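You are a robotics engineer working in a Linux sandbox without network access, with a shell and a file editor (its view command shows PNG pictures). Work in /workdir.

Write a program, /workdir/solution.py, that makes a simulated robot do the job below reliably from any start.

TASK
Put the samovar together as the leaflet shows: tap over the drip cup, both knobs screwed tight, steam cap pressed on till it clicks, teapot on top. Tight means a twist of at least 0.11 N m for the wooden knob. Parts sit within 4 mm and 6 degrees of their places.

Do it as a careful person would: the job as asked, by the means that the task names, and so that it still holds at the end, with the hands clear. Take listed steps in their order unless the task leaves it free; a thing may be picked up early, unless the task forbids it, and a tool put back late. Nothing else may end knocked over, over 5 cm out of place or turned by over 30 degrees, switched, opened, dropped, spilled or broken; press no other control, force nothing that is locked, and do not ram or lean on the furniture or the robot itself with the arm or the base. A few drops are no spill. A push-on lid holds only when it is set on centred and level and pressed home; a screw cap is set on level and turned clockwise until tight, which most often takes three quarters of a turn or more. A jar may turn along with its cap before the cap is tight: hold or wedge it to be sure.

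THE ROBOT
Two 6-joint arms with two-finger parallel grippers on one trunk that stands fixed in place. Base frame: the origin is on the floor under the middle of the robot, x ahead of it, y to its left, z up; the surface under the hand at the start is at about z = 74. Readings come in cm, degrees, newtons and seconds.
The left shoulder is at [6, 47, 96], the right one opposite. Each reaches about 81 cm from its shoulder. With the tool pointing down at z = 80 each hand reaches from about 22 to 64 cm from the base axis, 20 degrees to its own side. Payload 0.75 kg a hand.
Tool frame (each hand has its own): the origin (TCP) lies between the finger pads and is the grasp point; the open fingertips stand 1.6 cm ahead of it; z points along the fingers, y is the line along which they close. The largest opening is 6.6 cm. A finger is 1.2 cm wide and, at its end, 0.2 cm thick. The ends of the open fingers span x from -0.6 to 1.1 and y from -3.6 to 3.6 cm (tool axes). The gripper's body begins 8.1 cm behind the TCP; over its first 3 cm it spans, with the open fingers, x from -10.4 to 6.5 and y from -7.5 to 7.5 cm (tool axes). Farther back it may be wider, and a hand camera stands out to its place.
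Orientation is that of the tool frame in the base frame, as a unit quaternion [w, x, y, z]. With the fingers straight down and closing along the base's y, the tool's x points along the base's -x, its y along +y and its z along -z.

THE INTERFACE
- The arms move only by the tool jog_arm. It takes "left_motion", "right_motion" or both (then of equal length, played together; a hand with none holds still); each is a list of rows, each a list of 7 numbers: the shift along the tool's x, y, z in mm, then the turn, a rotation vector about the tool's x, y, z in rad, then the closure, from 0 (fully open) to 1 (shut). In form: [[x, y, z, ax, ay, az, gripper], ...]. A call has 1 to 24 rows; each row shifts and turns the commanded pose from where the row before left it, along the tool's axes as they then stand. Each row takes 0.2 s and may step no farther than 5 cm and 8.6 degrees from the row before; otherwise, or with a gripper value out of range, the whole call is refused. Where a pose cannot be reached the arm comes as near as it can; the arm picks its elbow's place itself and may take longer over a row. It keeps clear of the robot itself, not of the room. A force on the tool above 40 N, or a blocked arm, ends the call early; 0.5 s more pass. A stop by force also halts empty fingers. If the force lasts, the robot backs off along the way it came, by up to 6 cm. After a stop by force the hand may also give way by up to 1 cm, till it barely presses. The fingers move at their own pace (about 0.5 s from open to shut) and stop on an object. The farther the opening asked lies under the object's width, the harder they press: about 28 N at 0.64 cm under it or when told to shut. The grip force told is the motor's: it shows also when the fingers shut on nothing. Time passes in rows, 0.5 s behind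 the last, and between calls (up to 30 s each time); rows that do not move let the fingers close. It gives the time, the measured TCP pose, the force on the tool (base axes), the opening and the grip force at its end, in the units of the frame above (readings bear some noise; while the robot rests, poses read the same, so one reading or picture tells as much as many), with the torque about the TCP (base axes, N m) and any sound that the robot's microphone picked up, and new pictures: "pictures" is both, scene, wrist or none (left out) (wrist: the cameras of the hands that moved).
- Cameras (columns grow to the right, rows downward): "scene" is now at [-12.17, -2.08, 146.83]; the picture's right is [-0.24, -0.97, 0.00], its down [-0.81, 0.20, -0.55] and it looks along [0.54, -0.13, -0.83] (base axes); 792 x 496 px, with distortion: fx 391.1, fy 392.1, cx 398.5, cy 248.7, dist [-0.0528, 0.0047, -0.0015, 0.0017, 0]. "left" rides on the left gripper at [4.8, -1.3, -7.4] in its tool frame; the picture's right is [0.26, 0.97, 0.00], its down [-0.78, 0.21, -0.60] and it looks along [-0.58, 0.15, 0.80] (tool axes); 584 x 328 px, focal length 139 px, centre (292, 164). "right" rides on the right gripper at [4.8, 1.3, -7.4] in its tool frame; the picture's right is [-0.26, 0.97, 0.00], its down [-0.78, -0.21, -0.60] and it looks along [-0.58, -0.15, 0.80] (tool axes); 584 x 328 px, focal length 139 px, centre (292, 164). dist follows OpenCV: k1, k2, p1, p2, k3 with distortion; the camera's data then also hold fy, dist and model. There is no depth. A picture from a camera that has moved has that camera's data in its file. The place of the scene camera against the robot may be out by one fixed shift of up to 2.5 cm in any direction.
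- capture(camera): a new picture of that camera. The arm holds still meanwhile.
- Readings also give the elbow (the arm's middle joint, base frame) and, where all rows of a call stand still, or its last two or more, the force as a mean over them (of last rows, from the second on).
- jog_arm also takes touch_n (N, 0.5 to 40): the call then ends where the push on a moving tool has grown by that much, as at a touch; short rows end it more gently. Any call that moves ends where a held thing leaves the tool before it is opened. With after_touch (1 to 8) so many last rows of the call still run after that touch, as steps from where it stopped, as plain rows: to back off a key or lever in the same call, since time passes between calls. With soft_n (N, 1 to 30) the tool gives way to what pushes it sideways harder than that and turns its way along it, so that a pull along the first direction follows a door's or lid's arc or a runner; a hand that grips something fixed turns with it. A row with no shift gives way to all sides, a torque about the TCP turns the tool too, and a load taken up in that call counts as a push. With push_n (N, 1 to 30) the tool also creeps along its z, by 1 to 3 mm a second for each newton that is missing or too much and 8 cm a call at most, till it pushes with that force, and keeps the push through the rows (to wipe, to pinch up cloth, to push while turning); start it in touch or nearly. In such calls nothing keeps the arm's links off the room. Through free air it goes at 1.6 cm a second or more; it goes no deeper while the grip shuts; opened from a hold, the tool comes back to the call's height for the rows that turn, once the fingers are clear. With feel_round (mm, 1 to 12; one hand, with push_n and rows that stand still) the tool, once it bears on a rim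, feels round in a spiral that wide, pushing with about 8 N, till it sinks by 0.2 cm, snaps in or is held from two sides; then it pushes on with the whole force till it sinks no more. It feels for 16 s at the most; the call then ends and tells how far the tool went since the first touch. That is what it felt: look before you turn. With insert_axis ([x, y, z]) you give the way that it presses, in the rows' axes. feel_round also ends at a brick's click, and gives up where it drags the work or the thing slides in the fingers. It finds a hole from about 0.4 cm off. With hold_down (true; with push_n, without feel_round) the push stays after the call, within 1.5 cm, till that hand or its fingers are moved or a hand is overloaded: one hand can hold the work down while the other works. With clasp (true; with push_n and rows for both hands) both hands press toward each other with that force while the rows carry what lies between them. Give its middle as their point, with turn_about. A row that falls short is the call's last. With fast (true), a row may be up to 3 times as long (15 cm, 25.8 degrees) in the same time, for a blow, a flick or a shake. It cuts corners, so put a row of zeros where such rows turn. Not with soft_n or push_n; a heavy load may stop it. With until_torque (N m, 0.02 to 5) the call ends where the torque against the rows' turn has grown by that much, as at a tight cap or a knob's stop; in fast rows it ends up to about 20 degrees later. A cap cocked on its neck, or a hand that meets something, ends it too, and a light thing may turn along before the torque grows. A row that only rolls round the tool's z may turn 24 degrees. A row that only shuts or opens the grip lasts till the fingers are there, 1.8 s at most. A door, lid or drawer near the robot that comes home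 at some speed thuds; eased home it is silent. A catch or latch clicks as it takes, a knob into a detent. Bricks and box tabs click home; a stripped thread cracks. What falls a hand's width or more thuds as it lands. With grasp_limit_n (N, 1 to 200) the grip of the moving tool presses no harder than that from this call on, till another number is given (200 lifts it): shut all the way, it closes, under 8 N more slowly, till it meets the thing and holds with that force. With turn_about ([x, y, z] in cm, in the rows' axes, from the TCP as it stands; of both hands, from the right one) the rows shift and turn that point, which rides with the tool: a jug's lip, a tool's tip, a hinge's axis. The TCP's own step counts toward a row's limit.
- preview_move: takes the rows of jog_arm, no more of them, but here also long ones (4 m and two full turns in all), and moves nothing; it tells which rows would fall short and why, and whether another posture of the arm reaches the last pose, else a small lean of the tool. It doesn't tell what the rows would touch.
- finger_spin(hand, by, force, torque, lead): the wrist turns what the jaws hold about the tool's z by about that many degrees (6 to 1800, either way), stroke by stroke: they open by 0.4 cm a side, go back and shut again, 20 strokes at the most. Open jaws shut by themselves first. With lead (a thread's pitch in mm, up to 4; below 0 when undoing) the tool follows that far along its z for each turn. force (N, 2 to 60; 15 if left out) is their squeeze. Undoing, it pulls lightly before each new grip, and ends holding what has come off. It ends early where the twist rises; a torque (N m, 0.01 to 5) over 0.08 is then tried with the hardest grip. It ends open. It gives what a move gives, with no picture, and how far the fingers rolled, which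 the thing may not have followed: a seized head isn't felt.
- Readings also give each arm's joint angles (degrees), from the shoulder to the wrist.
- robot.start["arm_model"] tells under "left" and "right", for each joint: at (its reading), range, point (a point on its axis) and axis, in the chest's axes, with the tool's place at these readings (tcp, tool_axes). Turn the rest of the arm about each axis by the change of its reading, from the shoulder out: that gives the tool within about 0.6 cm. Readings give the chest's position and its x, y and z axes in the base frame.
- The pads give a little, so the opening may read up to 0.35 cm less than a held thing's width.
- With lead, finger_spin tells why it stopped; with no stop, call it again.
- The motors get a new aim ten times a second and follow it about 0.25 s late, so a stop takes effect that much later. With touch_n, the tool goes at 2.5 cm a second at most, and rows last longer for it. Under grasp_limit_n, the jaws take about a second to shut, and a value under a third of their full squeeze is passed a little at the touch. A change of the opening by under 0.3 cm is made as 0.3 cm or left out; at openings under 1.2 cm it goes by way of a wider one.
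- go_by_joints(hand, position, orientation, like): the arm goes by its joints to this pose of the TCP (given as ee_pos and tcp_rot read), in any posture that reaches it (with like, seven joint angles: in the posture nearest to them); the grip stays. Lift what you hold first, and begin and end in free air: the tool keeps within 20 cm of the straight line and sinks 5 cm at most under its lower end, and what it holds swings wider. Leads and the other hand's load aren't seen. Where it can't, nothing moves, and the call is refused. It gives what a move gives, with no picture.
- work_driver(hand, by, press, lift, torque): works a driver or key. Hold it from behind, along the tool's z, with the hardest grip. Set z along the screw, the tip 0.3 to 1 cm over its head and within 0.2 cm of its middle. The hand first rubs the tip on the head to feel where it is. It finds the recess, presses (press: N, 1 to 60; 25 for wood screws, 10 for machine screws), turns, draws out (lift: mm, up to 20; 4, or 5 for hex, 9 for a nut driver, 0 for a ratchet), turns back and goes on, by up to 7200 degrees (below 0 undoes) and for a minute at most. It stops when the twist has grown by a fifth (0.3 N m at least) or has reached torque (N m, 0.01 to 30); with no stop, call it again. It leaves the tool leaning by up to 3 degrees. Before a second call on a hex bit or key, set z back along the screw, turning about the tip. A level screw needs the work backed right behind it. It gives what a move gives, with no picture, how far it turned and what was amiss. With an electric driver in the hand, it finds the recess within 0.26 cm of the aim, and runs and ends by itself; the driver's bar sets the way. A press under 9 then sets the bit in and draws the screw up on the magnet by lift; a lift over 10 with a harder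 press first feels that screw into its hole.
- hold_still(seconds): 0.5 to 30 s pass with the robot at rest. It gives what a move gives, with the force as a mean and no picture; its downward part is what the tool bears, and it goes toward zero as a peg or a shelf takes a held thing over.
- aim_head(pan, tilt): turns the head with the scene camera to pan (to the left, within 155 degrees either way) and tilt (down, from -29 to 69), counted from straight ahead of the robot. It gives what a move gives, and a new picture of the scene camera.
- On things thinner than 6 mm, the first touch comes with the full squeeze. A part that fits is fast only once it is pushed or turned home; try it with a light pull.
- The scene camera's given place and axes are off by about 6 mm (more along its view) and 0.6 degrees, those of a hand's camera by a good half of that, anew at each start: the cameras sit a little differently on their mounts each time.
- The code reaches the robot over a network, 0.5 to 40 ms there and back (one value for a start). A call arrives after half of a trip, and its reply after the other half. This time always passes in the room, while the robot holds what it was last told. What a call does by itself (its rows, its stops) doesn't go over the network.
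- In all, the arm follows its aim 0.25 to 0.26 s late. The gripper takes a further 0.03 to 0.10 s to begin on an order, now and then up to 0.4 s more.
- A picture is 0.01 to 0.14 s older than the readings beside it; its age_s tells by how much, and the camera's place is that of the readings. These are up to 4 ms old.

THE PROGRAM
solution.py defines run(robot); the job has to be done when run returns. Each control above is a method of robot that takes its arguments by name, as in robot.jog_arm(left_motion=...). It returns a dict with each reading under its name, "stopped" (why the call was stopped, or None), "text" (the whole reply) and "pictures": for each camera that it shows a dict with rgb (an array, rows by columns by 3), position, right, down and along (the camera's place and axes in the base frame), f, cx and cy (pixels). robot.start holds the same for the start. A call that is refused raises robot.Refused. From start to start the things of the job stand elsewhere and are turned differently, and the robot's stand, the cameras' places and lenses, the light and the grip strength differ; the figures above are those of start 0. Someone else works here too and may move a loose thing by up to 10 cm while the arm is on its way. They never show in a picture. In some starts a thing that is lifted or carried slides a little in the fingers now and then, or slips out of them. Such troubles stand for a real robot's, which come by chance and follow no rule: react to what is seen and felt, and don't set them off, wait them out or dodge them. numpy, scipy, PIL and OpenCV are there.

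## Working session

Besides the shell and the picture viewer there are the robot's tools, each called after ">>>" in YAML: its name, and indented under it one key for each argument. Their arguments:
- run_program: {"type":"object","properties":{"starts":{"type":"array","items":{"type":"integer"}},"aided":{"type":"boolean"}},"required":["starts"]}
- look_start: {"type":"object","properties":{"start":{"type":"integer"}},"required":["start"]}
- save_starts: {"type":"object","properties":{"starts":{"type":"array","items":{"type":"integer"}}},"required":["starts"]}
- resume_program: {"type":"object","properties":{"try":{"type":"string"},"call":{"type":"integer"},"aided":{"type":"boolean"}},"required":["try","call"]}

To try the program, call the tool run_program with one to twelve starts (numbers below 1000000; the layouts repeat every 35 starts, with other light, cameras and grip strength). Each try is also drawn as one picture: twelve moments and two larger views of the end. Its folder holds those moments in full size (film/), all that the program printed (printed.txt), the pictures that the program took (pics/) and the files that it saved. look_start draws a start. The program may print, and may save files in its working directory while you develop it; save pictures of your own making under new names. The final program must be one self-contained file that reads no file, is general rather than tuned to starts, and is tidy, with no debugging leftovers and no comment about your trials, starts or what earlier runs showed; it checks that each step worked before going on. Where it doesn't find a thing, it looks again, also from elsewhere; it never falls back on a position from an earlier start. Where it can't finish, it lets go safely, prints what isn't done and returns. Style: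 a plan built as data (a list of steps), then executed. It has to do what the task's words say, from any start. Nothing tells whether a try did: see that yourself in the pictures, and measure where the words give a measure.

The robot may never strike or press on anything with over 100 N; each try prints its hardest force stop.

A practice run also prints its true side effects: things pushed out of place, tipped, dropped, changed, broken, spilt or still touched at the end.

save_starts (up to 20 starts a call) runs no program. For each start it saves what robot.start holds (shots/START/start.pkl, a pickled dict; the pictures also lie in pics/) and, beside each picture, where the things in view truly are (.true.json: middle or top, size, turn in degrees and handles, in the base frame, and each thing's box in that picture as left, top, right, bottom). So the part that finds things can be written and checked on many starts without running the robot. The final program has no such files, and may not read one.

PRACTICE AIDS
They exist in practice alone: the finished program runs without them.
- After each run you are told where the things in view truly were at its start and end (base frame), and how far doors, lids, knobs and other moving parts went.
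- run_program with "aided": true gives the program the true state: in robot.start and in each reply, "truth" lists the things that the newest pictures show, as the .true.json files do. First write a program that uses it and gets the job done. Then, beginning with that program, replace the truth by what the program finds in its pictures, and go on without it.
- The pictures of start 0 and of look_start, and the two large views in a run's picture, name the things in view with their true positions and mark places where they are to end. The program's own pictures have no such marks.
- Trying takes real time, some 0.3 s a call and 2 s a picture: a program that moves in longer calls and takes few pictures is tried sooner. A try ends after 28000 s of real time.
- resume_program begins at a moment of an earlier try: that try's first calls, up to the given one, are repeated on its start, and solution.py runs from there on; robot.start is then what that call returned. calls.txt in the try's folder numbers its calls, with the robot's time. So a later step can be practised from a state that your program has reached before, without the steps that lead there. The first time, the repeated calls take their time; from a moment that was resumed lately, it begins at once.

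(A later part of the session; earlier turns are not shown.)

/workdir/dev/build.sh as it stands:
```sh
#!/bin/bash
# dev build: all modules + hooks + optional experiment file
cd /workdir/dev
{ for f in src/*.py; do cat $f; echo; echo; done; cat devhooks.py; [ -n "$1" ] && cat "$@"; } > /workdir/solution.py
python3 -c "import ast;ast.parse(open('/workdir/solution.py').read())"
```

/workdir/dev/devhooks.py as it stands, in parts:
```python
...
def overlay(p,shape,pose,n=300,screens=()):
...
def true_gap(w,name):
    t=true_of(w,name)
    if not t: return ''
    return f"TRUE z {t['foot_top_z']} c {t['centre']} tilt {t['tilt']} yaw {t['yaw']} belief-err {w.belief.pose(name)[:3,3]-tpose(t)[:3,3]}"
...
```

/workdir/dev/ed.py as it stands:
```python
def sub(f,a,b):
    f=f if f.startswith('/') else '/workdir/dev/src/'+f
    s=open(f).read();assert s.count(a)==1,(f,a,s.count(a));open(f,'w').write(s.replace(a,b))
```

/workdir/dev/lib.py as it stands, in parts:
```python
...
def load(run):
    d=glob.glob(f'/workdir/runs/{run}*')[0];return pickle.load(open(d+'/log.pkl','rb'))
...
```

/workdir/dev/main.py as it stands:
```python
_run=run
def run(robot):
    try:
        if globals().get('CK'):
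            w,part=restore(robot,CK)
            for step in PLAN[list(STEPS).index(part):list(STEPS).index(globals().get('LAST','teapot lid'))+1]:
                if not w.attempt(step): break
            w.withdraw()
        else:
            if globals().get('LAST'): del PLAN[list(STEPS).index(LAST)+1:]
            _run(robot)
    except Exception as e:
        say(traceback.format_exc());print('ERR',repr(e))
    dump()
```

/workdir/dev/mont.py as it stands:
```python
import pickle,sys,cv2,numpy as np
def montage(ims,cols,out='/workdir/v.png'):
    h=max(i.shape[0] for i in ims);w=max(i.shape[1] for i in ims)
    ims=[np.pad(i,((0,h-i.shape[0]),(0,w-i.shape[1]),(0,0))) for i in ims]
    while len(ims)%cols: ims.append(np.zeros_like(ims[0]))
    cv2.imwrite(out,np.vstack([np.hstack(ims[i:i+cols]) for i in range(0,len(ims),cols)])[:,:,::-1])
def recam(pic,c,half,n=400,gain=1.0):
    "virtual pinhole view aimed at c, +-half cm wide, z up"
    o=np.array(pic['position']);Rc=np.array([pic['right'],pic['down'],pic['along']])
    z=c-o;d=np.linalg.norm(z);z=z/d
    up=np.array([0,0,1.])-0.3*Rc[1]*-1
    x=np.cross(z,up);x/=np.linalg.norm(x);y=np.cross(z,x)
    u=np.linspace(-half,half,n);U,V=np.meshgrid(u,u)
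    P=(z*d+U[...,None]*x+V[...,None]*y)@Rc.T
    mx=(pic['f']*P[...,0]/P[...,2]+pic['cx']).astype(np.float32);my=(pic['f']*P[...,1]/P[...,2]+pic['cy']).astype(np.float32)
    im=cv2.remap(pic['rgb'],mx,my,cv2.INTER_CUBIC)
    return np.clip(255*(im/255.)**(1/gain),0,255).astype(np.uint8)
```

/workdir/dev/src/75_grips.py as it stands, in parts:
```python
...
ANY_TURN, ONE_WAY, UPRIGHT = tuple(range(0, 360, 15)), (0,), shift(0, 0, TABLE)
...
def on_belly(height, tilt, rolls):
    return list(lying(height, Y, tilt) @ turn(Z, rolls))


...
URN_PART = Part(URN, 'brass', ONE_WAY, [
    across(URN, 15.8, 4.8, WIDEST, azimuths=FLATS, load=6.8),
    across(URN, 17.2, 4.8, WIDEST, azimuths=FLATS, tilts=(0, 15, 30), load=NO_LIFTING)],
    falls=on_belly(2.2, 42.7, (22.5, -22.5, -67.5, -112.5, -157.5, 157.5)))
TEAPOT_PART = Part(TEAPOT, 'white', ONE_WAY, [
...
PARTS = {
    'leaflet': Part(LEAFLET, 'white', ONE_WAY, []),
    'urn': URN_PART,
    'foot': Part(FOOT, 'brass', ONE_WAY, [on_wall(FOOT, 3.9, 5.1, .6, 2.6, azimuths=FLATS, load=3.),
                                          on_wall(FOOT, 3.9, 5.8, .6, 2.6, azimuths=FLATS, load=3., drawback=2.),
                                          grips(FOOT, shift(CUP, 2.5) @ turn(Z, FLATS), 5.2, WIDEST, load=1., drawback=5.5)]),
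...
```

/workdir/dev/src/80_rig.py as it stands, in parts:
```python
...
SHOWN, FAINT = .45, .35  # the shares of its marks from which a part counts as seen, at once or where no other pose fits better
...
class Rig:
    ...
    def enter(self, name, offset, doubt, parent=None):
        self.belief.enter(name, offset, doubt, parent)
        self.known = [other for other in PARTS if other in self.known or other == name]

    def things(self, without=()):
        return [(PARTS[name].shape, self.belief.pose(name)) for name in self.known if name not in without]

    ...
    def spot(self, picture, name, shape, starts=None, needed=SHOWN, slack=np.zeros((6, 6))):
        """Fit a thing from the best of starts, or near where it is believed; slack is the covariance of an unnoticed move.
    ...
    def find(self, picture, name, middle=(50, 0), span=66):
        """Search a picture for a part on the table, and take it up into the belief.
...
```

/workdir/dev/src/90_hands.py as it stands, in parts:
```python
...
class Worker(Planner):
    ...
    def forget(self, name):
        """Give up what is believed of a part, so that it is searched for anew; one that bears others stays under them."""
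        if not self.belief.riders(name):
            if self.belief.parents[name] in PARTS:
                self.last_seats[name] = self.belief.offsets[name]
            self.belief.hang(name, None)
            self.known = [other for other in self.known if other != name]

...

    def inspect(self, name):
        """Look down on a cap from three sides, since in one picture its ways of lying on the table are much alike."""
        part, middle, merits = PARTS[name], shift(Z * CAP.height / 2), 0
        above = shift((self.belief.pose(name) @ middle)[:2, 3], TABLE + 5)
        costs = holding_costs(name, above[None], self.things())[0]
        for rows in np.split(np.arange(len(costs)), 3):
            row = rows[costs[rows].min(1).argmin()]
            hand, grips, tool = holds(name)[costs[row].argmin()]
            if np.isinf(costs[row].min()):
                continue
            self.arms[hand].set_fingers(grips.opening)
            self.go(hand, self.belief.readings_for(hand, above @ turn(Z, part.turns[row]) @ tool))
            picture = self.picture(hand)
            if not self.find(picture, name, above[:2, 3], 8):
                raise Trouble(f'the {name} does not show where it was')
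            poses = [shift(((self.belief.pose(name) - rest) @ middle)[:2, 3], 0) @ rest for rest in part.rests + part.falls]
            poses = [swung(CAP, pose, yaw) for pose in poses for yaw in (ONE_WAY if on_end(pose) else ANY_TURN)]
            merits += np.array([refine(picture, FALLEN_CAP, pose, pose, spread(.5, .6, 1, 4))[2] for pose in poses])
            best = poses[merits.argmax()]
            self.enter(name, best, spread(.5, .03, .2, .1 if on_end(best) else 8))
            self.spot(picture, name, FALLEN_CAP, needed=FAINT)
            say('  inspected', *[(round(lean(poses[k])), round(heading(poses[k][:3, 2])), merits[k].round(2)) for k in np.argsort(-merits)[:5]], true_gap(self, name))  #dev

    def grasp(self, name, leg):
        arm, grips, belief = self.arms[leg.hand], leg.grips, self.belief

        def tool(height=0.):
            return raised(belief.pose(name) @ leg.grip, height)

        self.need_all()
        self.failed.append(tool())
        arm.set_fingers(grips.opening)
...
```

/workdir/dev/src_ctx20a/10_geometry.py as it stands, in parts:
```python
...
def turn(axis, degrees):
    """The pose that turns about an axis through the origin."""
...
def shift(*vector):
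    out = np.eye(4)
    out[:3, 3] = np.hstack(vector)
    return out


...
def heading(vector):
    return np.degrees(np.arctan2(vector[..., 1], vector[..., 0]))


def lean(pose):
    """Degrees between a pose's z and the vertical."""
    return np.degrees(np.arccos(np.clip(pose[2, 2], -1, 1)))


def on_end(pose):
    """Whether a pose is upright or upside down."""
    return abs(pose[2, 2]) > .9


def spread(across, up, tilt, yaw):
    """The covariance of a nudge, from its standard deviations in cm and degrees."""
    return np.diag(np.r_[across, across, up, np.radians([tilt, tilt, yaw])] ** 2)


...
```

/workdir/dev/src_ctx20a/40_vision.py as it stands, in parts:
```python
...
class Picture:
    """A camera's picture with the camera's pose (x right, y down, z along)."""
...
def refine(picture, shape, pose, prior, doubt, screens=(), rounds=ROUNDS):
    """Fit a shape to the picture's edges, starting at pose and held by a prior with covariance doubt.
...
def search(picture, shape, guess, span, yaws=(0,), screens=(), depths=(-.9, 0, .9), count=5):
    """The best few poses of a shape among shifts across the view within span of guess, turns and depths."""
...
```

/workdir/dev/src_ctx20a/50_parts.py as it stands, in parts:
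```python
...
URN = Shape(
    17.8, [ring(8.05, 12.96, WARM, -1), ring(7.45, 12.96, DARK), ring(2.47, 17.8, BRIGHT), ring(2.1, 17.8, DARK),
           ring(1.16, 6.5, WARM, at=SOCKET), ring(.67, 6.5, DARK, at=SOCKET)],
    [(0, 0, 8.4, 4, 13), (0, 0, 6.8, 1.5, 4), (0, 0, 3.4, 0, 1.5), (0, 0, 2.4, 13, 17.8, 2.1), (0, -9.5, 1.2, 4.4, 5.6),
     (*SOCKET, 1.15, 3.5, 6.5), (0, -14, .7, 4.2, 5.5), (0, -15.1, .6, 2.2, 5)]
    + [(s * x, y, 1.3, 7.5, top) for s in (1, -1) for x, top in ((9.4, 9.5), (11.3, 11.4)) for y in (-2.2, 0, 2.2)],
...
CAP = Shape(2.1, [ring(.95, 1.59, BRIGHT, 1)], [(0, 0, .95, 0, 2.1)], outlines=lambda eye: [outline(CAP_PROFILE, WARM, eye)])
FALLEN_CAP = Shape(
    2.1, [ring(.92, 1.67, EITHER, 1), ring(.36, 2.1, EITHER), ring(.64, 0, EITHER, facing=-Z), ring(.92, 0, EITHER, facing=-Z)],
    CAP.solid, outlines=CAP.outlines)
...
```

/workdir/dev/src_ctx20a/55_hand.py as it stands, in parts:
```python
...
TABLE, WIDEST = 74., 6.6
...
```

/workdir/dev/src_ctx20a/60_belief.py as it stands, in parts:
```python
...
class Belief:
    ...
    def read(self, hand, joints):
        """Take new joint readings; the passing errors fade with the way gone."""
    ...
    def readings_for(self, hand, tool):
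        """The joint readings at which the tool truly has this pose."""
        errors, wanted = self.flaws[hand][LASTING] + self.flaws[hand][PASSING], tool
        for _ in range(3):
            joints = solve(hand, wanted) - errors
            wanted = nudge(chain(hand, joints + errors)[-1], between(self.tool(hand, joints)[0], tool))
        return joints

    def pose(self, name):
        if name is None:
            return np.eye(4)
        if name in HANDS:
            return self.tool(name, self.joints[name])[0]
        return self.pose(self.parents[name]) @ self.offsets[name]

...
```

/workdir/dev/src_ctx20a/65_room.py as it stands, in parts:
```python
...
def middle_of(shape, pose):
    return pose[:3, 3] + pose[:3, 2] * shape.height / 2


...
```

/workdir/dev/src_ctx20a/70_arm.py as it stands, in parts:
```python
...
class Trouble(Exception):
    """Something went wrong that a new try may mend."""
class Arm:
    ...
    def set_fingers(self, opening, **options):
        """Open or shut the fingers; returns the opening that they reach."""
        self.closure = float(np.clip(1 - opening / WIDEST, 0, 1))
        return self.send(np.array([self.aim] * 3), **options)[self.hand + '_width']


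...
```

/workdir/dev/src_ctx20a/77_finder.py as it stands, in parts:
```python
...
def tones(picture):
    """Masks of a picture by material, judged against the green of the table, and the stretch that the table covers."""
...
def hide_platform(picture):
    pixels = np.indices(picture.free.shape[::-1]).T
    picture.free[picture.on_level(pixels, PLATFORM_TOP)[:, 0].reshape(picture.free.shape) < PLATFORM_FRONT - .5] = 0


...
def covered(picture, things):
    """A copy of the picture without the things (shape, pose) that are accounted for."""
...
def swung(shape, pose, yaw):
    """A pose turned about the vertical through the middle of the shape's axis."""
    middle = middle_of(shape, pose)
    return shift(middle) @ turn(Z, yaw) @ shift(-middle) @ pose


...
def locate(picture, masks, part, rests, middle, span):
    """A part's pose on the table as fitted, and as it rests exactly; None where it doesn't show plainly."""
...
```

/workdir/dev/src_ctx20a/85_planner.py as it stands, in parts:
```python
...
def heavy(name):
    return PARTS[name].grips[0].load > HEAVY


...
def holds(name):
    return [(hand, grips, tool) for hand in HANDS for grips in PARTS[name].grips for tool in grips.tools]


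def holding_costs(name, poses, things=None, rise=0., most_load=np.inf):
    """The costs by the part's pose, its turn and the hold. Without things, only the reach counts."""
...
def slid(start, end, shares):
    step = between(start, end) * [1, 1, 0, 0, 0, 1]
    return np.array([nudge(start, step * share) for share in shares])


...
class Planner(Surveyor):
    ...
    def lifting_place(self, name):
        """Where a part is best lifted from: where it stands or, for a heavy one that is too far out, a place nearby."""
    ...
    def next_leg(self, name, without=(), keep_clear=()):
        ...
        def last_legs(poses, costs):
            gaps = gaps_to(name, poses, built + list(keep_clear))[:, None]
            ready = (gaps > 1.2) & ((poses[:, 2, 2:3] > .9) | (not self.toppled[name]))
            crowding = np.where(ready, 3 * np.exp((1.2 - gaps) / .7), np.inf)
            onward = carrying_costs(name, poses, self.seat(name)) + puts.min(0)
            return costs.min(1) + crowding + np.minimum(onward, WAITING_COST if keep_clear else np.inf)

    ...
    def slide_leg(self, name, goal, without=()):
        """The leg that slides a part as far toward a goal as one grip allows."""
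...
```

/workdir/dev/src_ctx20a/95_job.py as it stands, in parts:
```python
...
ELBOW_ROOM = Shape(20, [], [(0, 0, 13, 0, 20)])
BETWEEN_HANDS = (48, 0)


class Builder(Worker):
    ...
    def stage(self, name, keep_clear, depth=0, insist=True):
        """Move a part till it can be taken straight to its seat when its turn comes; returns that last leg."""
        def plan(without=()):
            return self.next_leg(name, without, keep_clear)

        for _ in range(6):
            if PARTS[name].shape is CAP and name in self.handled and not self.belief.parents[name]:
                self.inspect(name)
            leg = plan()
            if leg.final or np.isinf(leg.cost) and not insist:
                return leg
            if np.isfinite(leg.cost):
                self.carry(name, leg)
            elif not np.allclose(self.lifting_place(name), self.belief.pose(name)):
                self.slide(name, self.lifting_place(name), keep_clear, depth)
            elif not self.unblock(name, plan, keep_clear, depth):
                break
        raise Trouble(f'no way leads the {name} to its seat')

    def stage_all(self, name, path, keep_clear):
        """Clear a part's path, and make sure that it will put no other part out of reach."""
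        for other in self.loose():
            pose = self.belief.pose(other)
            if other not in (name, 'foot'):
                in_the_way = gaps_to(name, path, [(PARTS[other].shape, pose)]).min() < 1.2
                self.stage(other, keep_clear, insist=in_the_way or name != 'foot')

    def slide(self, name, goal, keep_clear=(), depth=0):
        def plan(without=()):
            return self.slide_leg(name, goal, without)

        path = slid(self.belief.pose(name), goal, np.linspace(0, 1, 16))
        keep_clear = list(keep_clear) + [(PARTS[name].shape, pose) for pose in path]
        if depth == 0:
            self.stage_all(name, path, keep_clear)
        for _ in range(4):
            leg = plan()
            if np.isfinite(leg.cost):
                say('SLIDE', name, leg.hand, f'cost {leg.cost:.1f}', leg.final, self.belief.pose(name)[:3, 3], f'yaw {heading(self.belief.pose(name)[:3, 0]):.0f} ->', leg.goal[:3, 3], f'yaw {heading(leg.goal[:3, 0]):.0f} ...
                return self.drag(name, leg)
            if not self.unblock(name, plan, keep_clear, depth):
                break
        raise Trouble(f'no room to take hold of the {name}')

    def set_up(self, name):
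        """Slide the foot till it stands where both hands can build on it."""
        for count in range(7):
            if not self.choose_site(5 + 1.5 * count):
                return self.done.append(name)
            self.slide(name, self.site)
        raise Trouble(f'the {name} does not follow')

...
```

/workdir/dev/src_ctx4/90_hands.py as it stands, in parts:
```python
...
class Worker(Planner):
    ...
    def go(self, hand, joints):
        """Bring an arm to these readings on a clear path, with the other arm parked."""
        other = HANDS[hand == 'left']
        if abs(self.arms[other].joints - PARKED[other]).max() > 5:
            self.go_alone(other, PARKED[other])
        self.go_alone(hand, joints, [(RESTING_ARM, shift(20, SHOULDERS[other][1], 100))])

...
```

View /workdir/runs/067_start348/film.png

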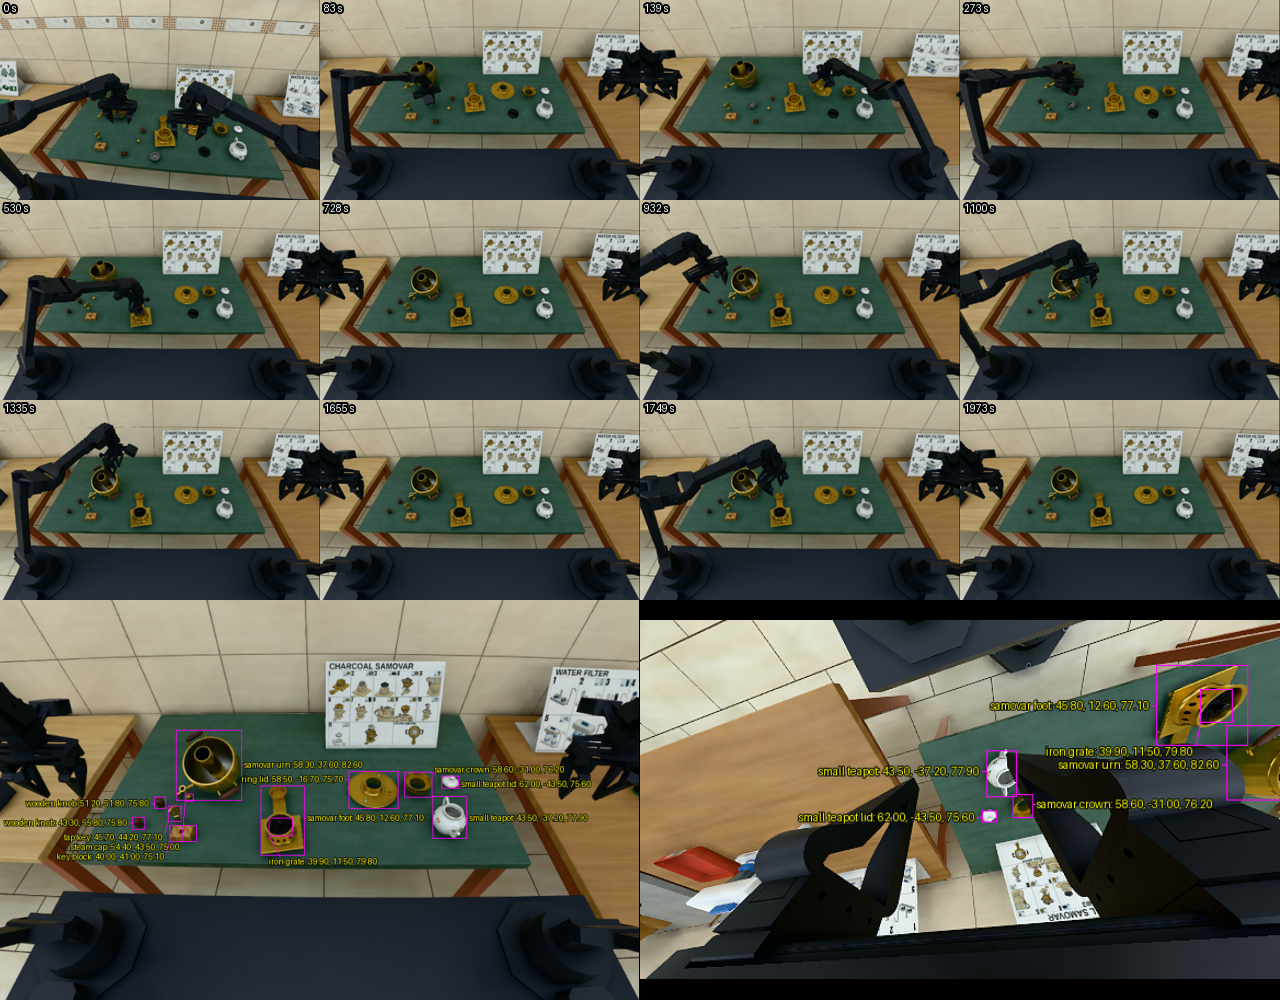

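```bash
cd /workdir/dev; W=190 ./g.sh 067_start348 347 376 "urn" "inch|pins|TURN|turn " | head -60; grep -n -B1 -A12 "^URN = " src/50_parts.py | cut -c1-200
```

```text
[347] find steam cap
[347] locate 0.88 0.77 [54.39 43.64 74.]
[347] locate 0.80 0.46 [53.38 43.99 74.93]
[347] locate 0.92 0.52 [53.85 44.15 75.77]
[347] locate 0.88 0.44 [54.25 43.73 76.1]
[347] inspected (0, 0, np.float64(2.07)) (180, 0, np.float64(1.6)) (89, 30, np.float64(1.26)) (89, -150, np.float64(1.25)) (89, 15, np.float64(1.25)) T c [54.5, 43.6, 75.0] tilt 0 yaw -93.0 
[347] SLIDE urn left cost 0.4 True [69.14 38.68 74.] yaw -143 -> [57.13 34.68 74.] yaw -143 tilt 30
[351] spot urn ok d29 sh0.70 n230/228 sur0.3 [0.12 -0.08 -0.04] [-0.2 -0.2 0.] tf [0.04 0.06 0.05] yaw 0 tilt 0
[353] spot urn ok d26 sh0.72 n209/213 sur0.6 [-0.11 -0.01 -0.] [-0.1 -0.2 -0.] tf [0.24 -0. 0.01] yaw 0 tilt 0
[356] pick urn left miss [-0.04 0.01 -0.1 0. 0. 0.] [-6. 40.59 59.99 -4.17 49.19 4.08] T c [67.0, 41.7, 82.9] tilt 0 yaw -143.0 be [-0.16 0. -0.]
[358] width 4.82
[360] drag [6.59 2.97 0.29 0.56 -0.66 -0.3] 4.82 [6.4, 1.2, -0.6]
[361] drag [0.7 1.04 -0.03 1.36 -0.63 -1.47] 4.84 [5.6, 0.2, -1.8]
[362] drag [0.55 0.52 -0.03 1.45 -0.91 0.41] 4.84 [4.1, 1.4, -0.3]
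[363] drag [0.43 0.49 -0.04 1.57 -0.97 0.14] 4.84 [4.8, 1.2, -1.6]
[365] opened [-0.36 -0.5 -0.01 1.54 -1. -0.6]
[367] spot urn BAD d27 sh0.16 n230/217 sur11.7 [1.95 -0.79 0.69] [0.1 -0.6 2.5] tf [1.12 0.22 -0.99] yaw -1 tilt 25
[367] spot urn BAD d28 sh0.20 n238/217 sur4.7 [2.37 -0.59 0.46] [0.3 -0.5 4.3] tf [0.71 -0. -0.76] yaw -3 tilt 25
[367] spot urn BAD d28 sh0.18 n232/217 sur12.1 [2.11 -0.63 0.53] [0.4 -0.3 3.6] tf [0.97 0.04 -0.82] yaw -2 tilt 25
[367] find urn
[367] locate 0.46 0.18 [62.89 34.53 74.14]
[367] locate 0.53 0.12 [59.52 38.07 76.25]
[367] locate 0.63 0.25 [66.23 33.23 76.26]
[367] locate 0.46 0.01 [56.46 34.55 76.19]
[367] locate 0.53 0.05 [55.83 34.01 76.12]
[367] locate 0.54 0.05 [56.44 34.16 76.2]
[367] locate 0.54 0.15 [59.74 30.22 76.2]
[367] dragged [0.42 0.52 -0. 0.01 -0. 0.15] T c [58.3, 37.6, 82.6] tilt 25 yaw -142.0 be [-3.08 0.59 0.3]
[367] LEG urn left cost 1.5 True [58. 35. 74.] -> [40. 12. 79.] yaw 98 lean 1 tilt 30
[370] TROUBLE not in sight: urn
[372] STEP urn t 721.0
[375] find urn
[375] locate 0.66 0.24 [60.54 35.05 74.02]
[375] locate 0.66 0.34 [66.95 37.22 76.2]
[375] locate 0.64 0.27 [61.14 40.49 76.2]
[375] locate 0.55 0.28 [66.53 35.21 76.19]
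[375] locate 0.64 0.18 [67.26 32.38 76.2]
[375] locate 0.51 0.27 [57.2 32.54 76.2]
[375] locate 0.63 0.21 [61.65 41.7 76.18]
88-    [(0, 0, 3.35, 0, .35), (0, 0, .6, 0, 2.8)], opaque=[(0, 0, .7, 0, 2.8)])
89:URN = Shape(
90-    17.8, [ring(8.05, 12.96, WARM, -1), ring(7.45, 12.96, DARK), ring(2.47, 17.8, BRIGHT), ring(2.1, 17.8, DARK),
91-           ring(1.16, 6.5, WARM, at=SOCKET), ring(.67, 6.5, DARK, at=SOCKET)],
92-    [(0, 0, 8.4, 4, 13), (0, 0, 6.8, 1.5, 4), (0, 0, 3.4, 0, 1.5), (0, 0, 2.4, 13, 17.8, 2.1), (0, -9.5, 1.2, 4.4, 5.6),
93-     (*SOCKET, 1.15, 3.5, 6.5), (0, -14, .7, 4.2, 5.5), (0, -15.1, .6, 2.2, 5)]
94-    + [(s * x, y, 1.3, 7.5, top) for s in (1, -1) for x, top in ((9.4, 9.5), (11.3, 11.4)) for y in (-2.2, 0, 2.2)],
95-    opaque=[(0, 0, 2.05, 3, 17.7), (0, 0, 7.3, 2, 12.8), (0, 0, 8., 5, 11.5)],
96-    outlines=urn_outline)
97-KEY = Shape(
98-    6.3, [], [(0, 0, .6, 0, 2.4), (0, 0, .9, 2.4, 2.8)] + [(x, 0, .35, 3 + abs(x), 6.3 - abs(x) / 2) for x in np.arange(-1.25, 1.3, .5)],
99-    opaque=[(0, 0, .8, 2.5, 2.7)] + [(x, 0, .22, 2.8 + 1.2 * abs(x), 6.1 - abs(x) / 2) for x in np.arange(-1.2, 1.3, .3)],
100-    outlines=key_outline, screen=[(0, 0, .9, 0, 3), (0, 0, 1.6, 3, 6.3)])
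101-LID = Shape(
```

```bash
cd /workdir/dev; grep -n "^HEAVY\|HEAVY =" src/*.py; cat > tr6.py <<'E'
import glob,re
for f in sorted(glob.glob('/workdir/runs/0[3-6]*/say.txt')):
    s=None
    for l in open(f):
        l=re.sub(r' +',' ',l.replace('[ ','[').strip())
        if ' SLIDE urn' in l and re.search(r' 7[34]\.\d* ?\] yaw',l): s=l;d=[]
        elif s and ' drag ' in l: d.append(l[l.rindex('['):])
        elif s and 'dragged' in l: print(f.split('/')[-2][-3:],s[s.index('True'):] if 'True' in s else s,d[0],'|',l[l.index('dragged')+8:][:22],l[l.find('tilt'):][:8]);s=None
E
python3 tr6.py | cut -c1-170; cat > tr7.py <<'E'
exec(open('lib.py').read())
L,V=load('067_start348')
i=375;r=L[i-1][2];v=[v for v in V if v[0]==i][-1];p=Picture(r['pictures']['scene'],v[3].copy());hide_platform(p)
print([t for t in r['truth'] if 'urn' in t['name']])
q=covered(p,[(PARTS[n].shape,P) for n,P in v[5] if n!='urn']);m=tones(p)
def say(*a): print(*a)
f=locate(q,m,URN_PART,on_belly(1.37,24.5,(30,150)),(60,35),12)
print(f[0][:3,3],lean(f[0]),heading(f[0][:3,2]),heading(f[0][:3,0]))
montage([overlay(p,URN,f[0],500)],1)
E
python3 tr7.py
```

```text
src/70_arm.py:7:HEAVY = 4.5  # N of load from which the arm goes slowly, and bears no more while it slides a thing
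153 True [66.93 24.54 74.01] yaw 157 -> [54.93 32.54 74.01] yaw 157 tilt 30 [6.6, -3.2, -1.2] | [0.7 -0.61 0.01 -0.09  tilt 0 y
173 True [69.69 38.41 73.99] yaw -144 -> [59.7 42.39 73.99] yaw -144 tilt 30 [6.2, -0.6, -0.2] | [4.03 -1.45 0.01 -0.05 tilt 0 y
160 True [66.48 20.55 73.99] yaw 180 -> [54.48 24.55 73.99] yaw 180 tilt 30 [6.7, -3.5, 0.5] | [0.49 -0. 0. -0.06 -0. tilt 0 y
165 True [65.28 30.28 74. ] yaw -74 -> [55.28 34.28 74. ] yaw -74 tilt 20 [6.0, -2.2, -2.5] | [0.51 -0.41 -0. 0.01 - tilt 0 y
175 True [61.66 22.27 74. ] yaw 72 -> [51.66 26.28 74. ] yaw 72 tilt 20 [7.1, -2.3, 0.4] | [0.44 -0.05 -0. 0.05 - tilt 0 y
178 True [62. 24.8 74.03] yaw -149 -> [54. 26.8 74.03] yaw -149 tilt 20 [6.1, -2.0, -0.4] | [0.33 -0.07 0. -0.02 - tilt 0 y
180 True [67.37 23.28 74. ] yaw 147 -> [55.37 29.28 74. ] yaw 147 tilt 30 [5.8, -2.5, -0.4] | [0.24 -0.55 0. 0.05 -0 tilt 0 y
183 True [69.54 42.33 74. ] yaw -162 -> [57.56 42.31 74. ] yaw -162 tilt 30 [7.4, 0.0, 0.4] | [0.78 0.21 0. -0.03 0. tilt 0 y
193 True [62.3 24. 74. ] yaw -76 -> [58.3 26. 74. ] yaw -76 tilt 20 [6.4, -3.1, -1.5] | [0.43 -0.29 -0. -0.02  tilt 0 y
183 True [69.54 42.3 73.99] yaw -163 -> [57.6 42.31 73.99] yaw -163 tilt 30 [6.5, -1.2, -2.0] | [1.3 -0.24 0.01 0.01 - tilt 0 y
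195 True [66.41 20.37 74. ] yaw 180 -> [58.44 24.33 74. ] yaw 180 tilt 30 [6.2, -2.9, -4.2] | [0.48 -0.37 0. -0.03 - tilt 0 y
200 True [65.31 30.19 74.01] yaw -74 -> [53.31 32.18 74.01] yaw -74 tilt 20 [5.2, -1.3, -1.8] | [0.27 0.05 -0. -0.02 - tilt 0 y
208 True [69.23 38.78 73.99] yaw -144 -> [61.23 36.78 73.99] yaw -144 tilt 30 [7.0, 0.0, -2.1] | [2.2 0.24 0. -0.03 0.0 tilt 0 y
210 True [61.61 22.43 74.01] yaw 72 -> [51.62 26.43 74.01] yaw 72 tilt 20 [6.1, -1.7, -2.0] | [0.42 -0.06 -0. 0.06 0 tilt 0 y
213 True [61.96 24.64 74.03] yaw -149 -> [53.96 26.64 74.03] yaw -149 tilt 20 [6.0, -1.9, -1.5] | [0.58 0.04 -0. 0. -0.0 tilt 0 y
215 True [73.72 26.04 74. ] yaw 148 -> [61.72 34.04 74. ] yaw 148 tilt 48 [7.7, -1.7, -1.7] | [0.57 -0.89 -0. 0.06 0 tilt 0 y
218 True [69.47 42.28 74. ] yaw -163 -> [57.49 42.28 74. ] yaw -163 tilt 30 [6.3, 0.4, -0.7] | [0.94 0.05 0. -0. -0.0 tilt 0 y
223 True [66.93 24.52 74. ] yaw 157 -> [54.93 32.52 74. ] yaw 157 tilt 30 [5.8, -2.3, 0.2] | [0.34 -0.45 0.01 -0.06 tilt 0 y
228 True [62.38 23.92 74.02] yaw -76 -> [50.4 23.91 74.02] yaw -76 tilt 20 [5.9, -1.8, -1.6] | [0.59 0.16 -0. 0. -0.1 tilt 0 y
230 True [66.25 20.28 74. ] yaw 180 -> [58.25 24.28 74. ] yaw 180 tilt 30 [6.5, -2.2, -0.1] | [0.34 -0.51 0. -0.07 0 tilt 0 y
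235 True [65.27 30.39 74.02] yaw -74 -> [55.29 34.38 74.02] yaw -74 tilt 20 [6.1, -1.2, -2.5] | [0.38 -0.26 -0. 0. -0. tilt 0 y
243 True [69.2 38.84 74. ] yaw -143 -> [57.2 40.84 74. ] yaw -143 tilt 30 [6.3, 0.4, -1.4] | [1.18 -0.8 0. 0.05 0.0 tilt 0 y
245 True [61.61 22.44 74.01] yaw 72 -> [51.61 26.44 74.01] yaw 72 tilt 20 [6.1, -2.5, -0.2] | [0.45 0.02 -0. 0.03 -0 tilt 0 y
248 True [62.23 24.85 74. ] yaw -149 -> [54.23 26.85 74. ] yaw -149 tilt 20 [6.8, -2.0, -2.1] | [0.52 -0.12 0. -0.03 - tilt 0 y
250 True [67.28 23.34 74.01] yaw 147 -> [57.28 29.34 74.01] yaw 147 tilt 30 [6.5, -3.6, -0.1] | [0.7 -0.59 0. 0.07 -0. tilt 0 y
253 True [69.61 42.24 73.98] yaw -163 -> [57.64 42.23 73.98] yaw -162 tilt 30 [6.8, -0.2, -0.6] | [0.86 -0.16 0. 0.03 -0 tilt 0 y
270 True [65.43 30.25 74. ] yaw -74 -> [53.44 32.26 74. ] yaw -74 tilt 20 [6.1, -1.9, -0.3] | [1.37 -0.26 -0. 0.02 - tilt 0 y
278 True [69.36 38.74 73.99] yaw -143 -> [57.41 40.75 73.99] yaw -143 tilt 30 [5.1, -0.2, 0.6] | [0.81 -0.12 0. -0.03 - tilt 0 y
285 True [67.32 23.36 74. ] yaw 147 -> [55.32 29.36 74. ] yaw 147 tilt 30 [6.6, -3.0, -2.2] | [0.26 -0.51 -0. -0.02  tilt 0 y
293 True [66.74 24.64 73.99] yaw 157 -> [54.74 32.64 73.99] yaw 157 tilt 30 [5.3, -1.4, -0.9] | [ 6.84 -4.39 2.21 45.8 tilt 42 
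298 True [62.43 24.04 74.02] yaw -76 -> [50.47 24.03 74.02] yaw -76 tilt 20 [5.3, -1.6, -0.6] | [0.46 0.09 0. 0.02 -0. tilt 0 y
300 True [66.32 20.65 73.99] yaw 180 -> [54.31 24.65 73.99] yaw 180 tilt 30 [6.1, -2.5, -0.4] | [0.75 -0.28 0. -0.06 - tilt 0 y
303 True [58.5 13.43 74.02] yaw 111 -> [48.5 19.43 74.02] yaw 111 tilt 30 [5.4, -2.8, -0.5] | [0.46 -0.12 -0. 0.05 - tilt 0 y
305 True [65.38 30.35 74. ] yaw -74 -> [53.39 32.35 74. ] yaw -74 tilt 20 [6.3, -1.2, 0.7] | [0.85 -0.16 -0. -0.01  tilt 0 y
313 True [69.44 38.63 74. ] yaw -145 -> [63.44 44.63 74. ] yaw -145 tilt 30 [5.7, -1.6, 0.0] | [2.83 -1.21 0. -0.02 0 tilt 0 y
313 True [66.33 43.43 74.01] yaw -145 -> [60.27 51.42 74.01] yaw -145 tilt 20 [6.5, -2.0, 0.6] | [0.74 -0.08 0. -0.03 - tilt 0 y
315 True [61.68 22.41 74.01] yaw 72 -> [51.68 26.4 74.01] yaw 72 tilt 20 [6.0, -2.3, -2.4] | [0.59 -0.07 -0. -0.01  tilt 0 y
318 True [62.03 24.91 74.01] yaw -149 -> [54.03 26.91 74.01] yaw -149 tilt 20 [5.3, -2.1, 0.5] | [0.31 -0.02 0. 0. -0.0 tilt 0 y
323 True [69.78 42.22 73.98] yaw -163 -> [57.79 42.2 73.98] yaw -163 tilt 30 [5.0, 0.0, -2.4] | [0.73 -0.23 0.01 -0.02 tilt 0 y
320 True [67.27 23.62 73.99] yaw 148 -> [55.27 29.62 73.99] yaw 148 tilt 30 [6.6, -2.8, -0.8] | [0.47 -0.65 -0. 0.01 - tilt 0 y
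328 True [66.82 24.41 74. ] yaw 157 -> [54.82 32.41 74. ] yaw 157 tilt 30 [7.0, -2.3, -1.4] | [0.92 -0.7 0. 0.03 -0. tilt 0 y
350 True [61.74 22.33 74. ] yaw 72 -> [51.75 26.31 74. ] yaw 72 tilt 20 [6.3, -1.8, -0.9] | [0.46 -0.03 -0. 0.06 - tilt 0 y
363 True [66.78 24.48 74. ] yaw 157 -> [54.86 32.48 74. ] yaw 157 tilt 30 [-0.7, 0.7, -2.1] | [-0.1 0.14 0.01 0.29 - tilt 0 y
333 True [62.38 24.01 74.01] yaw -76 -> [50.4 24.01 74.01] yaw -76 tilt 20 [5.8, -0.9, -1.2] | [1.13 -0.09 0. -0.01 - tilt 0 y
340 True [65.03 30.6 74.02] yaw -74 -> [55.03 34.6 74.02] yaw -74 tilt 20 [6.1, -1.5, -0.1] | [0.48 -0.14 -0. 0.04 - tilt 0 y
348 True [69.14 38.68 74. ] yaw -143 -> [57.13 34.68 74. ] yaw -143 tilt 30 [6.4, 1.2, -0.6] | [0.42 0.52 -0. 0.01 -0 tilt 25 
[{'name': 'samovar urn', 'centre': [58.3, 37.6, 82.6], 'size': [25.0, 23.8, 17.8], 'yaw': -142.0, 'tilt': 25, 'foot_top_z': [67.3, 97.8]}]
    locate 0.74 0.82 [63.92 34.52 75.34]
    locate 0.56 0.55 [63.82 34.6  75.32]
[63.92 34.52 75.34] 25.131132552364132 179.54462272189622 -143.61549850968098
```

```bash
cd /workdir/dev; grep -n -A2 "def on_end" src/*.py; cat > e_.py <<'E'
from ed import sub
sub('75_grips.py',"-157.5, 157.5)))","-157.5, 157.5)) + on_belly(1.35, 25, (30, 150)))")
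sub('85_planner.py',"(poses[:, 2, 2:3] > .9)","(poses[:, 2, 2:3] > .95)")
sub('95_job.py',"""                self.slide(name, self.lifting_place(name), keep_clear, depth)
""","""                self.haul(name, keep_clear, depth)
""")
sub('95_job.py','''    def set_up(self, name):
''','''    def haul(self, name, keep_clear, depth):
        """Slide a heavy part to where it can be lifted, a short way with each grip, since it tips by and by between the pads."""
        path = slid(self.belief.pose(name), self.lifting_place(name), np.linspace(0, 1, 8))
        way = (path[-1] - path[0])[:3, 3]
        count = int(norm(way) / LONGEST_HAUL) + 1
        for _ in range(count):
            self.slide(name, shift(way / count) @ self.belief.pose(name), keep_clear + [(PARTS[name].shape, pose) for pose in path], depth)

    def set_up(self, name):
''')
sub('95_job.py','''BETWEEN_HANDS = (48, 0)
''','''BETWEEN_HANDS = (48, 0)
LONGEST_HAUL = 5.5  # cm
''')
E
python3 e_.py; grep -n "on_end" src/*.py | cut -c1-140; grep -h "SLIDE urn\|LEG\|STEP" ../runs/067_start348/say.txt | sed -n 13,17p; grep -c inspected ../runs/06[67]*/say.txt | tr '\n' ' '
```

```text
src/10_geometry.py:61:def on_end(pose):
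src/10_geometry.py-62-    """Whether a pose is upright or upside down."""
src/10_geometry.py-63-    return abs(pose[2, 2]) > .9
src/10_geometry.py:61:def on_end(pose):
src/77_finder.py:81:    period = 360 / len(part.turns) if on_end(rest) else 360
src/77_finder.py:92:            chosen += list(poses[np.union1d(near[:30:3], near[best_by_yaw * (not on_end(rest))])])
src/77_finder.py:116:        fits = [fit(pose) for pose in candidates(picture, masks, part, rest, middle, span)[:4 if on_end(rest) else 8]]
src/77_finder.py:118:        if alike + share > .5 and (part.turns != ANY_TURN or not on_end(pose)):
src/80_rig.py:154:            faceless = part.turns == ANY_TURN and on_end(resting)
src/80_rig.py:155:            self.toppled[name] = part.turns == ONE_WAY and not on_end(resting)
src/90_hands.py:91:            poses = [swung(CAP, pose, yaw) for pose in poses for yaw in (ONE_WAY if on_end(pose) else ANY_TURN)]
src/90_hands.py:94:            self.enter(name, best, spread(.5, .03, .2, .1 if on_end(best) else 8))
[283] LEG grate right cost 1.9 True [ 43. -19.  74.] -> [40. 12. 78.] yaw 113 lean 1 tilt 31
[321] STEP urn t 598.6
[347] SLIDE urn left cost 0.4 True [69.14 38.68 74.  ] yaw -143 -> [57.13 34.68 74.  ] yaw -143 tilt 30
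[367] LEG urn left cost 1.5 True [58. 35. 74.] -> [40. 12. 79.] yaw 98 lean 1 tilt 30
[372] STEP urn t 721.0
../runs/066_start334/say.txt:0 ../runs/066_start335/say.txt:0 ../runs/066_start337/say.txt:0 ../runs/066_start345/say.txt:0 ../runs/066_start350/say.txt:0 ../runs/066_start363/say.txt:0 ../runs/066_start366/say.txt:0 ../runs/067_start333/say.txt:0 ../runs/067_start336/say.txt:0 ../runs/067_start338/say.txt:9 ../runs/067_start339/say.txt:9 ../runs/067_start340/say.txt:0 ../runs/067_start341/say.txt:9 ../runs/067_start342/say.txt:0 ../runs/067_start343/say.txt:0 ../runs/067_start344/say.txt:0 ../runs/067_start346/say.txt:0 ../runs/067_start347/say.txt:0 ../runs/067_start348/say.txt:15 
```

```bash
cd /workdir/dev; cat > e_.py <<'E'
from ed import sub
sub('10_geometry.py',"abs(pose[2, 2]) > .9\n","abs(pose[2, 2]) > .95\n")
s=open('src/95_job.py').read()
a=s.index("    def haul(");b=s.index("    def set_up(")
s=s[:a]+'''    def slide(self, name, goal, keep_clear=(), depth=0):
        """Clear a part's path and slide it along; a heavy one tips by and by between the pads, so it is gripped anew on the way."""
        path = slid(self.belief.pose(name), goal, np.linspace(0, 1, 16))
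        keep_clear = list(keep_clear) + [(PARTS[name].shape, pose) for pose in path]
        if depth == 0:
            self.stage_all(name, path, keep_clear)
        way = (goal - self.belief.pose(name))[:3, 3]
        count = 1 + heavy(name) * int(norm(way) / LONGEST_HAUL)
        for _ in range(count):
            self.haul(name, goal if count == 1 else shift(way / count) @ self.belief.pose(name), keep_clear, depth)

'''+s[b:]
a=s.index("    def slide(");b=s.index("        for _ in range(4):\n            leg = plan()")
s=s[:a]+'''    def haul(self, name, goal, keep_clear, depth):
        """Slide a part toward a goal with one grip."""
        def plan(without=()):
            return self.slide_leg(name, goal, without)

'''+s[b:]
s=s.replace("self.haul(name, keep_clear, depth)","self.slide(name, self.lifting_place(name), keep_clear, depth)")
open('src/95_job.py','w').write(s)
E
python3 e_.py; diff src_ctx20a/95_job.py src/95_job.py; ls ../runs/067_start348/ck*; ls *.sh; cat res.sh 2>/dev/null
```

```text
5a6
> LONGEST_HAUL = 5.5  # cm
48c49,50
<     def slide(self, name, goal, keep_clear=(), depth=0):
---
>     def haul(self, name, goal, keep_clear, depth):
>         """Slide a part toward a goal with one grip."""
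52,55d53
<         path = slid(self.belief.pose(name), goal, np.linspace(0, 1, 16))
<         keep_clear = list(keep_clear) + [(PARTS[name].shape, pose) for pose in path]
<         if depth == 0:
<             self.stage_all(name, path, keep_clear)
63a62,72
> 
>     def slide(self, name, goal, keep_clear=(), depth=0):
>         """Clear a part's path and slide it along; a heavy one tips by and by between the pads, so it is gripped anew on the way."""
>         path = slid(self.belief.pose(name), goal, np.linspace(0, 1, 16))
>         keep_clear = list(keep_clear) + [(PARTS[name].shape, pose) for pose in path]
>         if depth == 0:
>             self.stage_all(name, path, keep_clear)
>         way = (goal - self.belief.pose(name))[:3, 3]
>         count = 1 + heavy(name) * int(norm(way) / LONGEST_HAUL)
>         for _ in range(count):
>             self.haul(name, goal if count == 1 else shift(way / count) @ self.belief.pose(name), keep_clear, depth)
../runs/067_start348/ck0.pkl
../runs/067_start348/ck116.pkl
../runs/067_start348/ck240.pkl
../runs/067_start348/ck283.pkl
../runs/067_start348/ck321.pkl
../runs/067_start348/ck372.pkl
../runs/067_start348/ck421.pkl
../runs/067_start348/ck466.pkl
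../runs/067_start348/ck511.pkl
../runs/067_start348/ck537.pkl
../runs/067_start348/ck581.pkl
../runs/067_start348/ck626.pkl
../runs/067_start348/ck653.pkl
../runs/067_start348/ck697.pkl
brief.sh
build.sh
ck.sh
ck2.sh
f.sh
g.sh
p2.sh
p3.sh
pp.sh
show.sh
```

```bash
cd /workdir/dev; cat ck.sh; cat ck2.sh
```

```text
#!/bin/bash
# ck.sh RUNDIR N [LAST]: last.py that restores checkpoint N
python3 - "$@" <<'P'
import sys,base64,zlib
b=base64.b64encode(zlib.compress(open(f'/workdir/runs/{sys.argv[1]}/ck{sys.argv[2]}.pkl','rb').read())).decode()
open('/workdir/dev/last.py','w').write(f"import base64,zlib\nLOG.extend([None]*{sys.argv[2]})\nCK=zlib.decompress(base64.b64decode('{b}'))\n"+(f"LAST={sys.argv[3]!r}\n" if len(sys.argv)>3 else ''))
P
#!/bin/bash
# ck2.sh RUNDIR:N:LAST ...: last.py with several checkpoints, chosen by the joint readings at the resumed start
python3 - "$@" <<'P'
import sys,base64,zlib
out="import base64,zlib\nCKS=[\n"
for a in sys.argv[1:]:
    r,n,l=a.split(':')
    out+=f"({n},{l!r},'{base64.b64encode(zlib.compress(open(f'/workdir/runs/{r}/ck{n}.pkl','rb').read())).decode()}'),\n"
out+='''])
_run3=run
def run(robot):
    global CK,LAST
    c=[(sum(abs(pickle.loads(b)[0]['belief']['joints'][h]-read_joints(robot.start,h)).sum() for h in HANDS),n,l,b) for n,l,s in CKS for b in [zlib.decompress(base64.b64decode(s))]]
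    d,n,LAST,CK=min(c);LOG.extend([None]*n);say('resumed',n,LAST,d);_run3(robot)
'''
open('/workdir/dev/last.py','w').write(out.replace('])\n_run3',']\n_run3'))
P
```

```bash
cd /workdir/dev; ./ck.sh 067_start348 372 urn; ./build.sh main.py last.py
```

```text
(no output)
```

>>> resume_program:
  try: "067_start348"
  call: 372
  aided: true

```text
start 348: the program ran to its end; ended at 993 s after 117 calls; force stops 0; side effects: none; picture: runs/068_start348/film.png
truly, at the start (base frame, cm): samovar foot middle [55.7, 5.0, 77.1], turned 99.0 degrees; ash pan middle [36.7, 8.4, 75.0], turned -58.0 degrees; iron grate middle [43.3, -19.4, 75.4], turned 173.0 degrees; samovar urn middle [67.0, 41.7, 82.9], turned -143.0 degrees; ring lid middle [62.5, -14.7, 75.7], turned -94.0 degrees; samovar crown middle [58.6, -31.0, 76.2], turned -179.0 degrees; small teapot middle [43.5, -37.2, 77.9], turned 177.0 degrees; small teapot lid middle [62.0, -43.5, 75.6], turned -156.0 degrees; tap key middle [45.7, 44.2, 77.1], turned 147.0 degrees; wooden knob middle [36.9, 25.9, 75.2], turned -79.0 degrees; wooden knob middle [54.6, 18.4, 75.2], turned -151.0 degrees; steam cap middle [46.3, 19.7, 75.0], turned -44.0 degrees; key block middle [40.0, 41.0, 75.1], turned -90.0 degrees
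truly, at the end (base frame, cm): samovar foot middle [45.8, 12.6, 77.1], turned 99.0 degrees; iron grate middle [39.9, 11.5, 79.8], turned -77.0 degrees; samovar urn middle [58.3, 37.6, 82.6], turned -142.0 degrees; ring lid middle [58.5, -16.7, 75.7], turned -25.0 degrees; samovar crown middle [58.6, -31.0, 76.2], turned -179.0 degrees; small teapot middle [43.5, -37.2, 77.9], turned 177.0 degrees; small teapot lid middle [62.0, -43.5, 75.6], turned -156.0 degrees; tap key middle [45.7, 44.2, 77.1], turned 147.0 degrees; wooden knob middle [51.2, 51.8, 75.8], turned 95.0 degrees; wooden knob middle [43.3, 55.8, 75.8], turned 112.0 degrees; steam cap middle [54.4, 43.5, 75.0], turned -93.0 degrees; key block middle [40.0, 41.0, 75.1], turned -90.0 degrees
urn: the steam cap does not show where it was
urn: the steam cap does not show where it was
urn: the steam cap does not show where it was
urn: the steam cap does not show where it was
urn: the steam cap does not show where it was
urn: the steam cap does not show where it was
urn: the steam cap does not show where it was
urn: the steam cap does not show where it was
urn: the steam cap does not show where it was
urn: the steam cap does not show where it was
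```

```bash
cd /workdir/dev; cat > e_.py <<'E'
from ed import sub
s=open('src/90_hands.py').read()
a=s.index("    def inspect(");b=s.index("    def grasp(")
s=s[:a]+'''    def views_from_above(self, name):
        """Pictures of a small part on the table from up to three sides."""
        above = shift(middle_of(PARTS[name].shape, self.belief.pose(name))[:2], TABLE + 5)
        costs = holding_costs(name, above[None], self.things())[0]
        for rows in np.split(np.arange(len(costs)), 3):
            row = rows[costs[rows].min(1).argmin()]
            hand, grips, tool = holds(name)[costs[row].argmin()]
            if np.isfinite(costs[row].min()):
                self.arms[hand].set_fingers(grips.opening)
                self.go(hand, self.belief.readings_for(hand, above @ turn(Z, PARTS[name].turns[row]) @ tool))
                yield self.picture(hand)

    def inspect(self, name):
        """Find out how a cap lies on the table; that takes several pictures, since in one its ways of lying are much alike."""
        part, middle, merits, shown = PARTS[name], shift(Z * CAP.height / 2), 0, []
        for picture in self.views_from_above(name):
            best = self.belief.pose(name)
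            shown.append(self.find(picture, name, (best @ middle)[:2, 3], 8))
            if shown[-1]:
                poses = [shift(((self.belief.pose(name) - rest) @ middle)[:2, 3], 0) @ rest for rest in part.rests + part.falls]
                poses = [swung(CAP, pose, yaw) for pose in poses for yaw in (ONE_WAY if on_end(pose) else ANY_TURN)]
                merits += np.array([refine(picture, FALLEN_CAP, pose, pose, spread(.5, .6, 1, 4))[2] for pose in poses])
                best = poses[merits.argmax()]
                say('  inspected', *[(round(lean(poses[k])), round(heading(poses[k][:3, 2])), merits[k].round(2)) for k in np.argsort(-merits)[:5]], true_gap(self, name))  #dev
            self.enter(name, best, spread(.5, .03, .2, .1 if on_end(best) else 8))
            self.spot(picture, name, FALLEN_CAP, needed=FAINT if shown[-1] else SHOWN)
        if shown and not any(shown):
            self.forget(name)
            raise Trouble(f'the {name} does not show where it was')
        if sum(shown) > 1 and lean(self.belief.pose(name)) < 10:
            self.handled.discard(name)

'''+s[b:]
open('src/90_hands.py','w').write(s)
E
python3 e_.py; ./build.sh main.py last.py;  W=150 ./g.sh 068_start348 372 392 "urn|steam" "inch|pins|TURN|turn " | head -50
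```

```text
[372] STEP urn t 721.0
[375] find urn
[375] locate 0.66 0.23 [60.89 35.45 73.98]
[375] locate 0.66 0.34 [67.01 37.28 76.2]
[375] locate 0.64 0.27 [61.14 40.48 76.2]
[375] locate 0.55 0.27 [66.48 35.32 76.2]
[375] locate 0.64 0.18 [67.28 32.4 76.2]
[375] locate 0.51 0.28 [57.27 32.54 76.21]
[375] locate 0.62 0.22 [63.47 42.22 76.19]
[375] locate 0.75 0.82 [64.01 34.58 75.29]
[375] locate 0.56 0.55 [63.84 34.66 75.3]
[375] spot urn ok d109 sh0.82 n363/363 sur4.6 [0. 0.06 -0.1] [-1.5 -0.2 0.1] tf [-3.37 -0.04 -1.55] yaw 1 tilt 25
[375] twin urn 231.059286082702
[380] find steam cap
[380] locate -1.00 0.00 None
[380] locate -0.22 0.03 [53.59 42.97 74.94]
[380] locate -1.00 0.00 None
[380] locate -1.00 0.00 None
[380] TROUBLE the steam cap does not show where it was
[383] STEP urn t 753.4
[387] spot urn ok d109 sh0.82 n363/363 sur2.6 [0.07 -0.03 -0.06] [-1.1 -0.1 -0.1] tf [-3.35 -0.06 -1.59] yaw 1 tilt 25
[387] find steam cap
[387] locate 0.89 0.83 [54.38 43.65 74.01]
[387] locate 0.86 0.82 [53.65 43.25 74.94]
[387] locate -1.00 0.75 [54.41 43.49 75.8]
[387] locate -1.00 0.84 [55.18 44.17 76.12]
[387] spot steam cap ok d107 sh0.64 n58/58 sur0.0 [-0.04 -0.04 -0.01] [0. -0. -0.] tf [0.06 -0.12 -0.04] yaw -93 tilt 0
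[392] find steam cap
[392] locate 0.37 0.18 [53.68 43.43 74.]
[392] locate 0.24 0.04 [54.33 44.18 74.94]
[392] locate -1.00 0.00 None
[392] locate -1.00 0.00 None
[392] TROUBLE the steam cap does not show where it was
```

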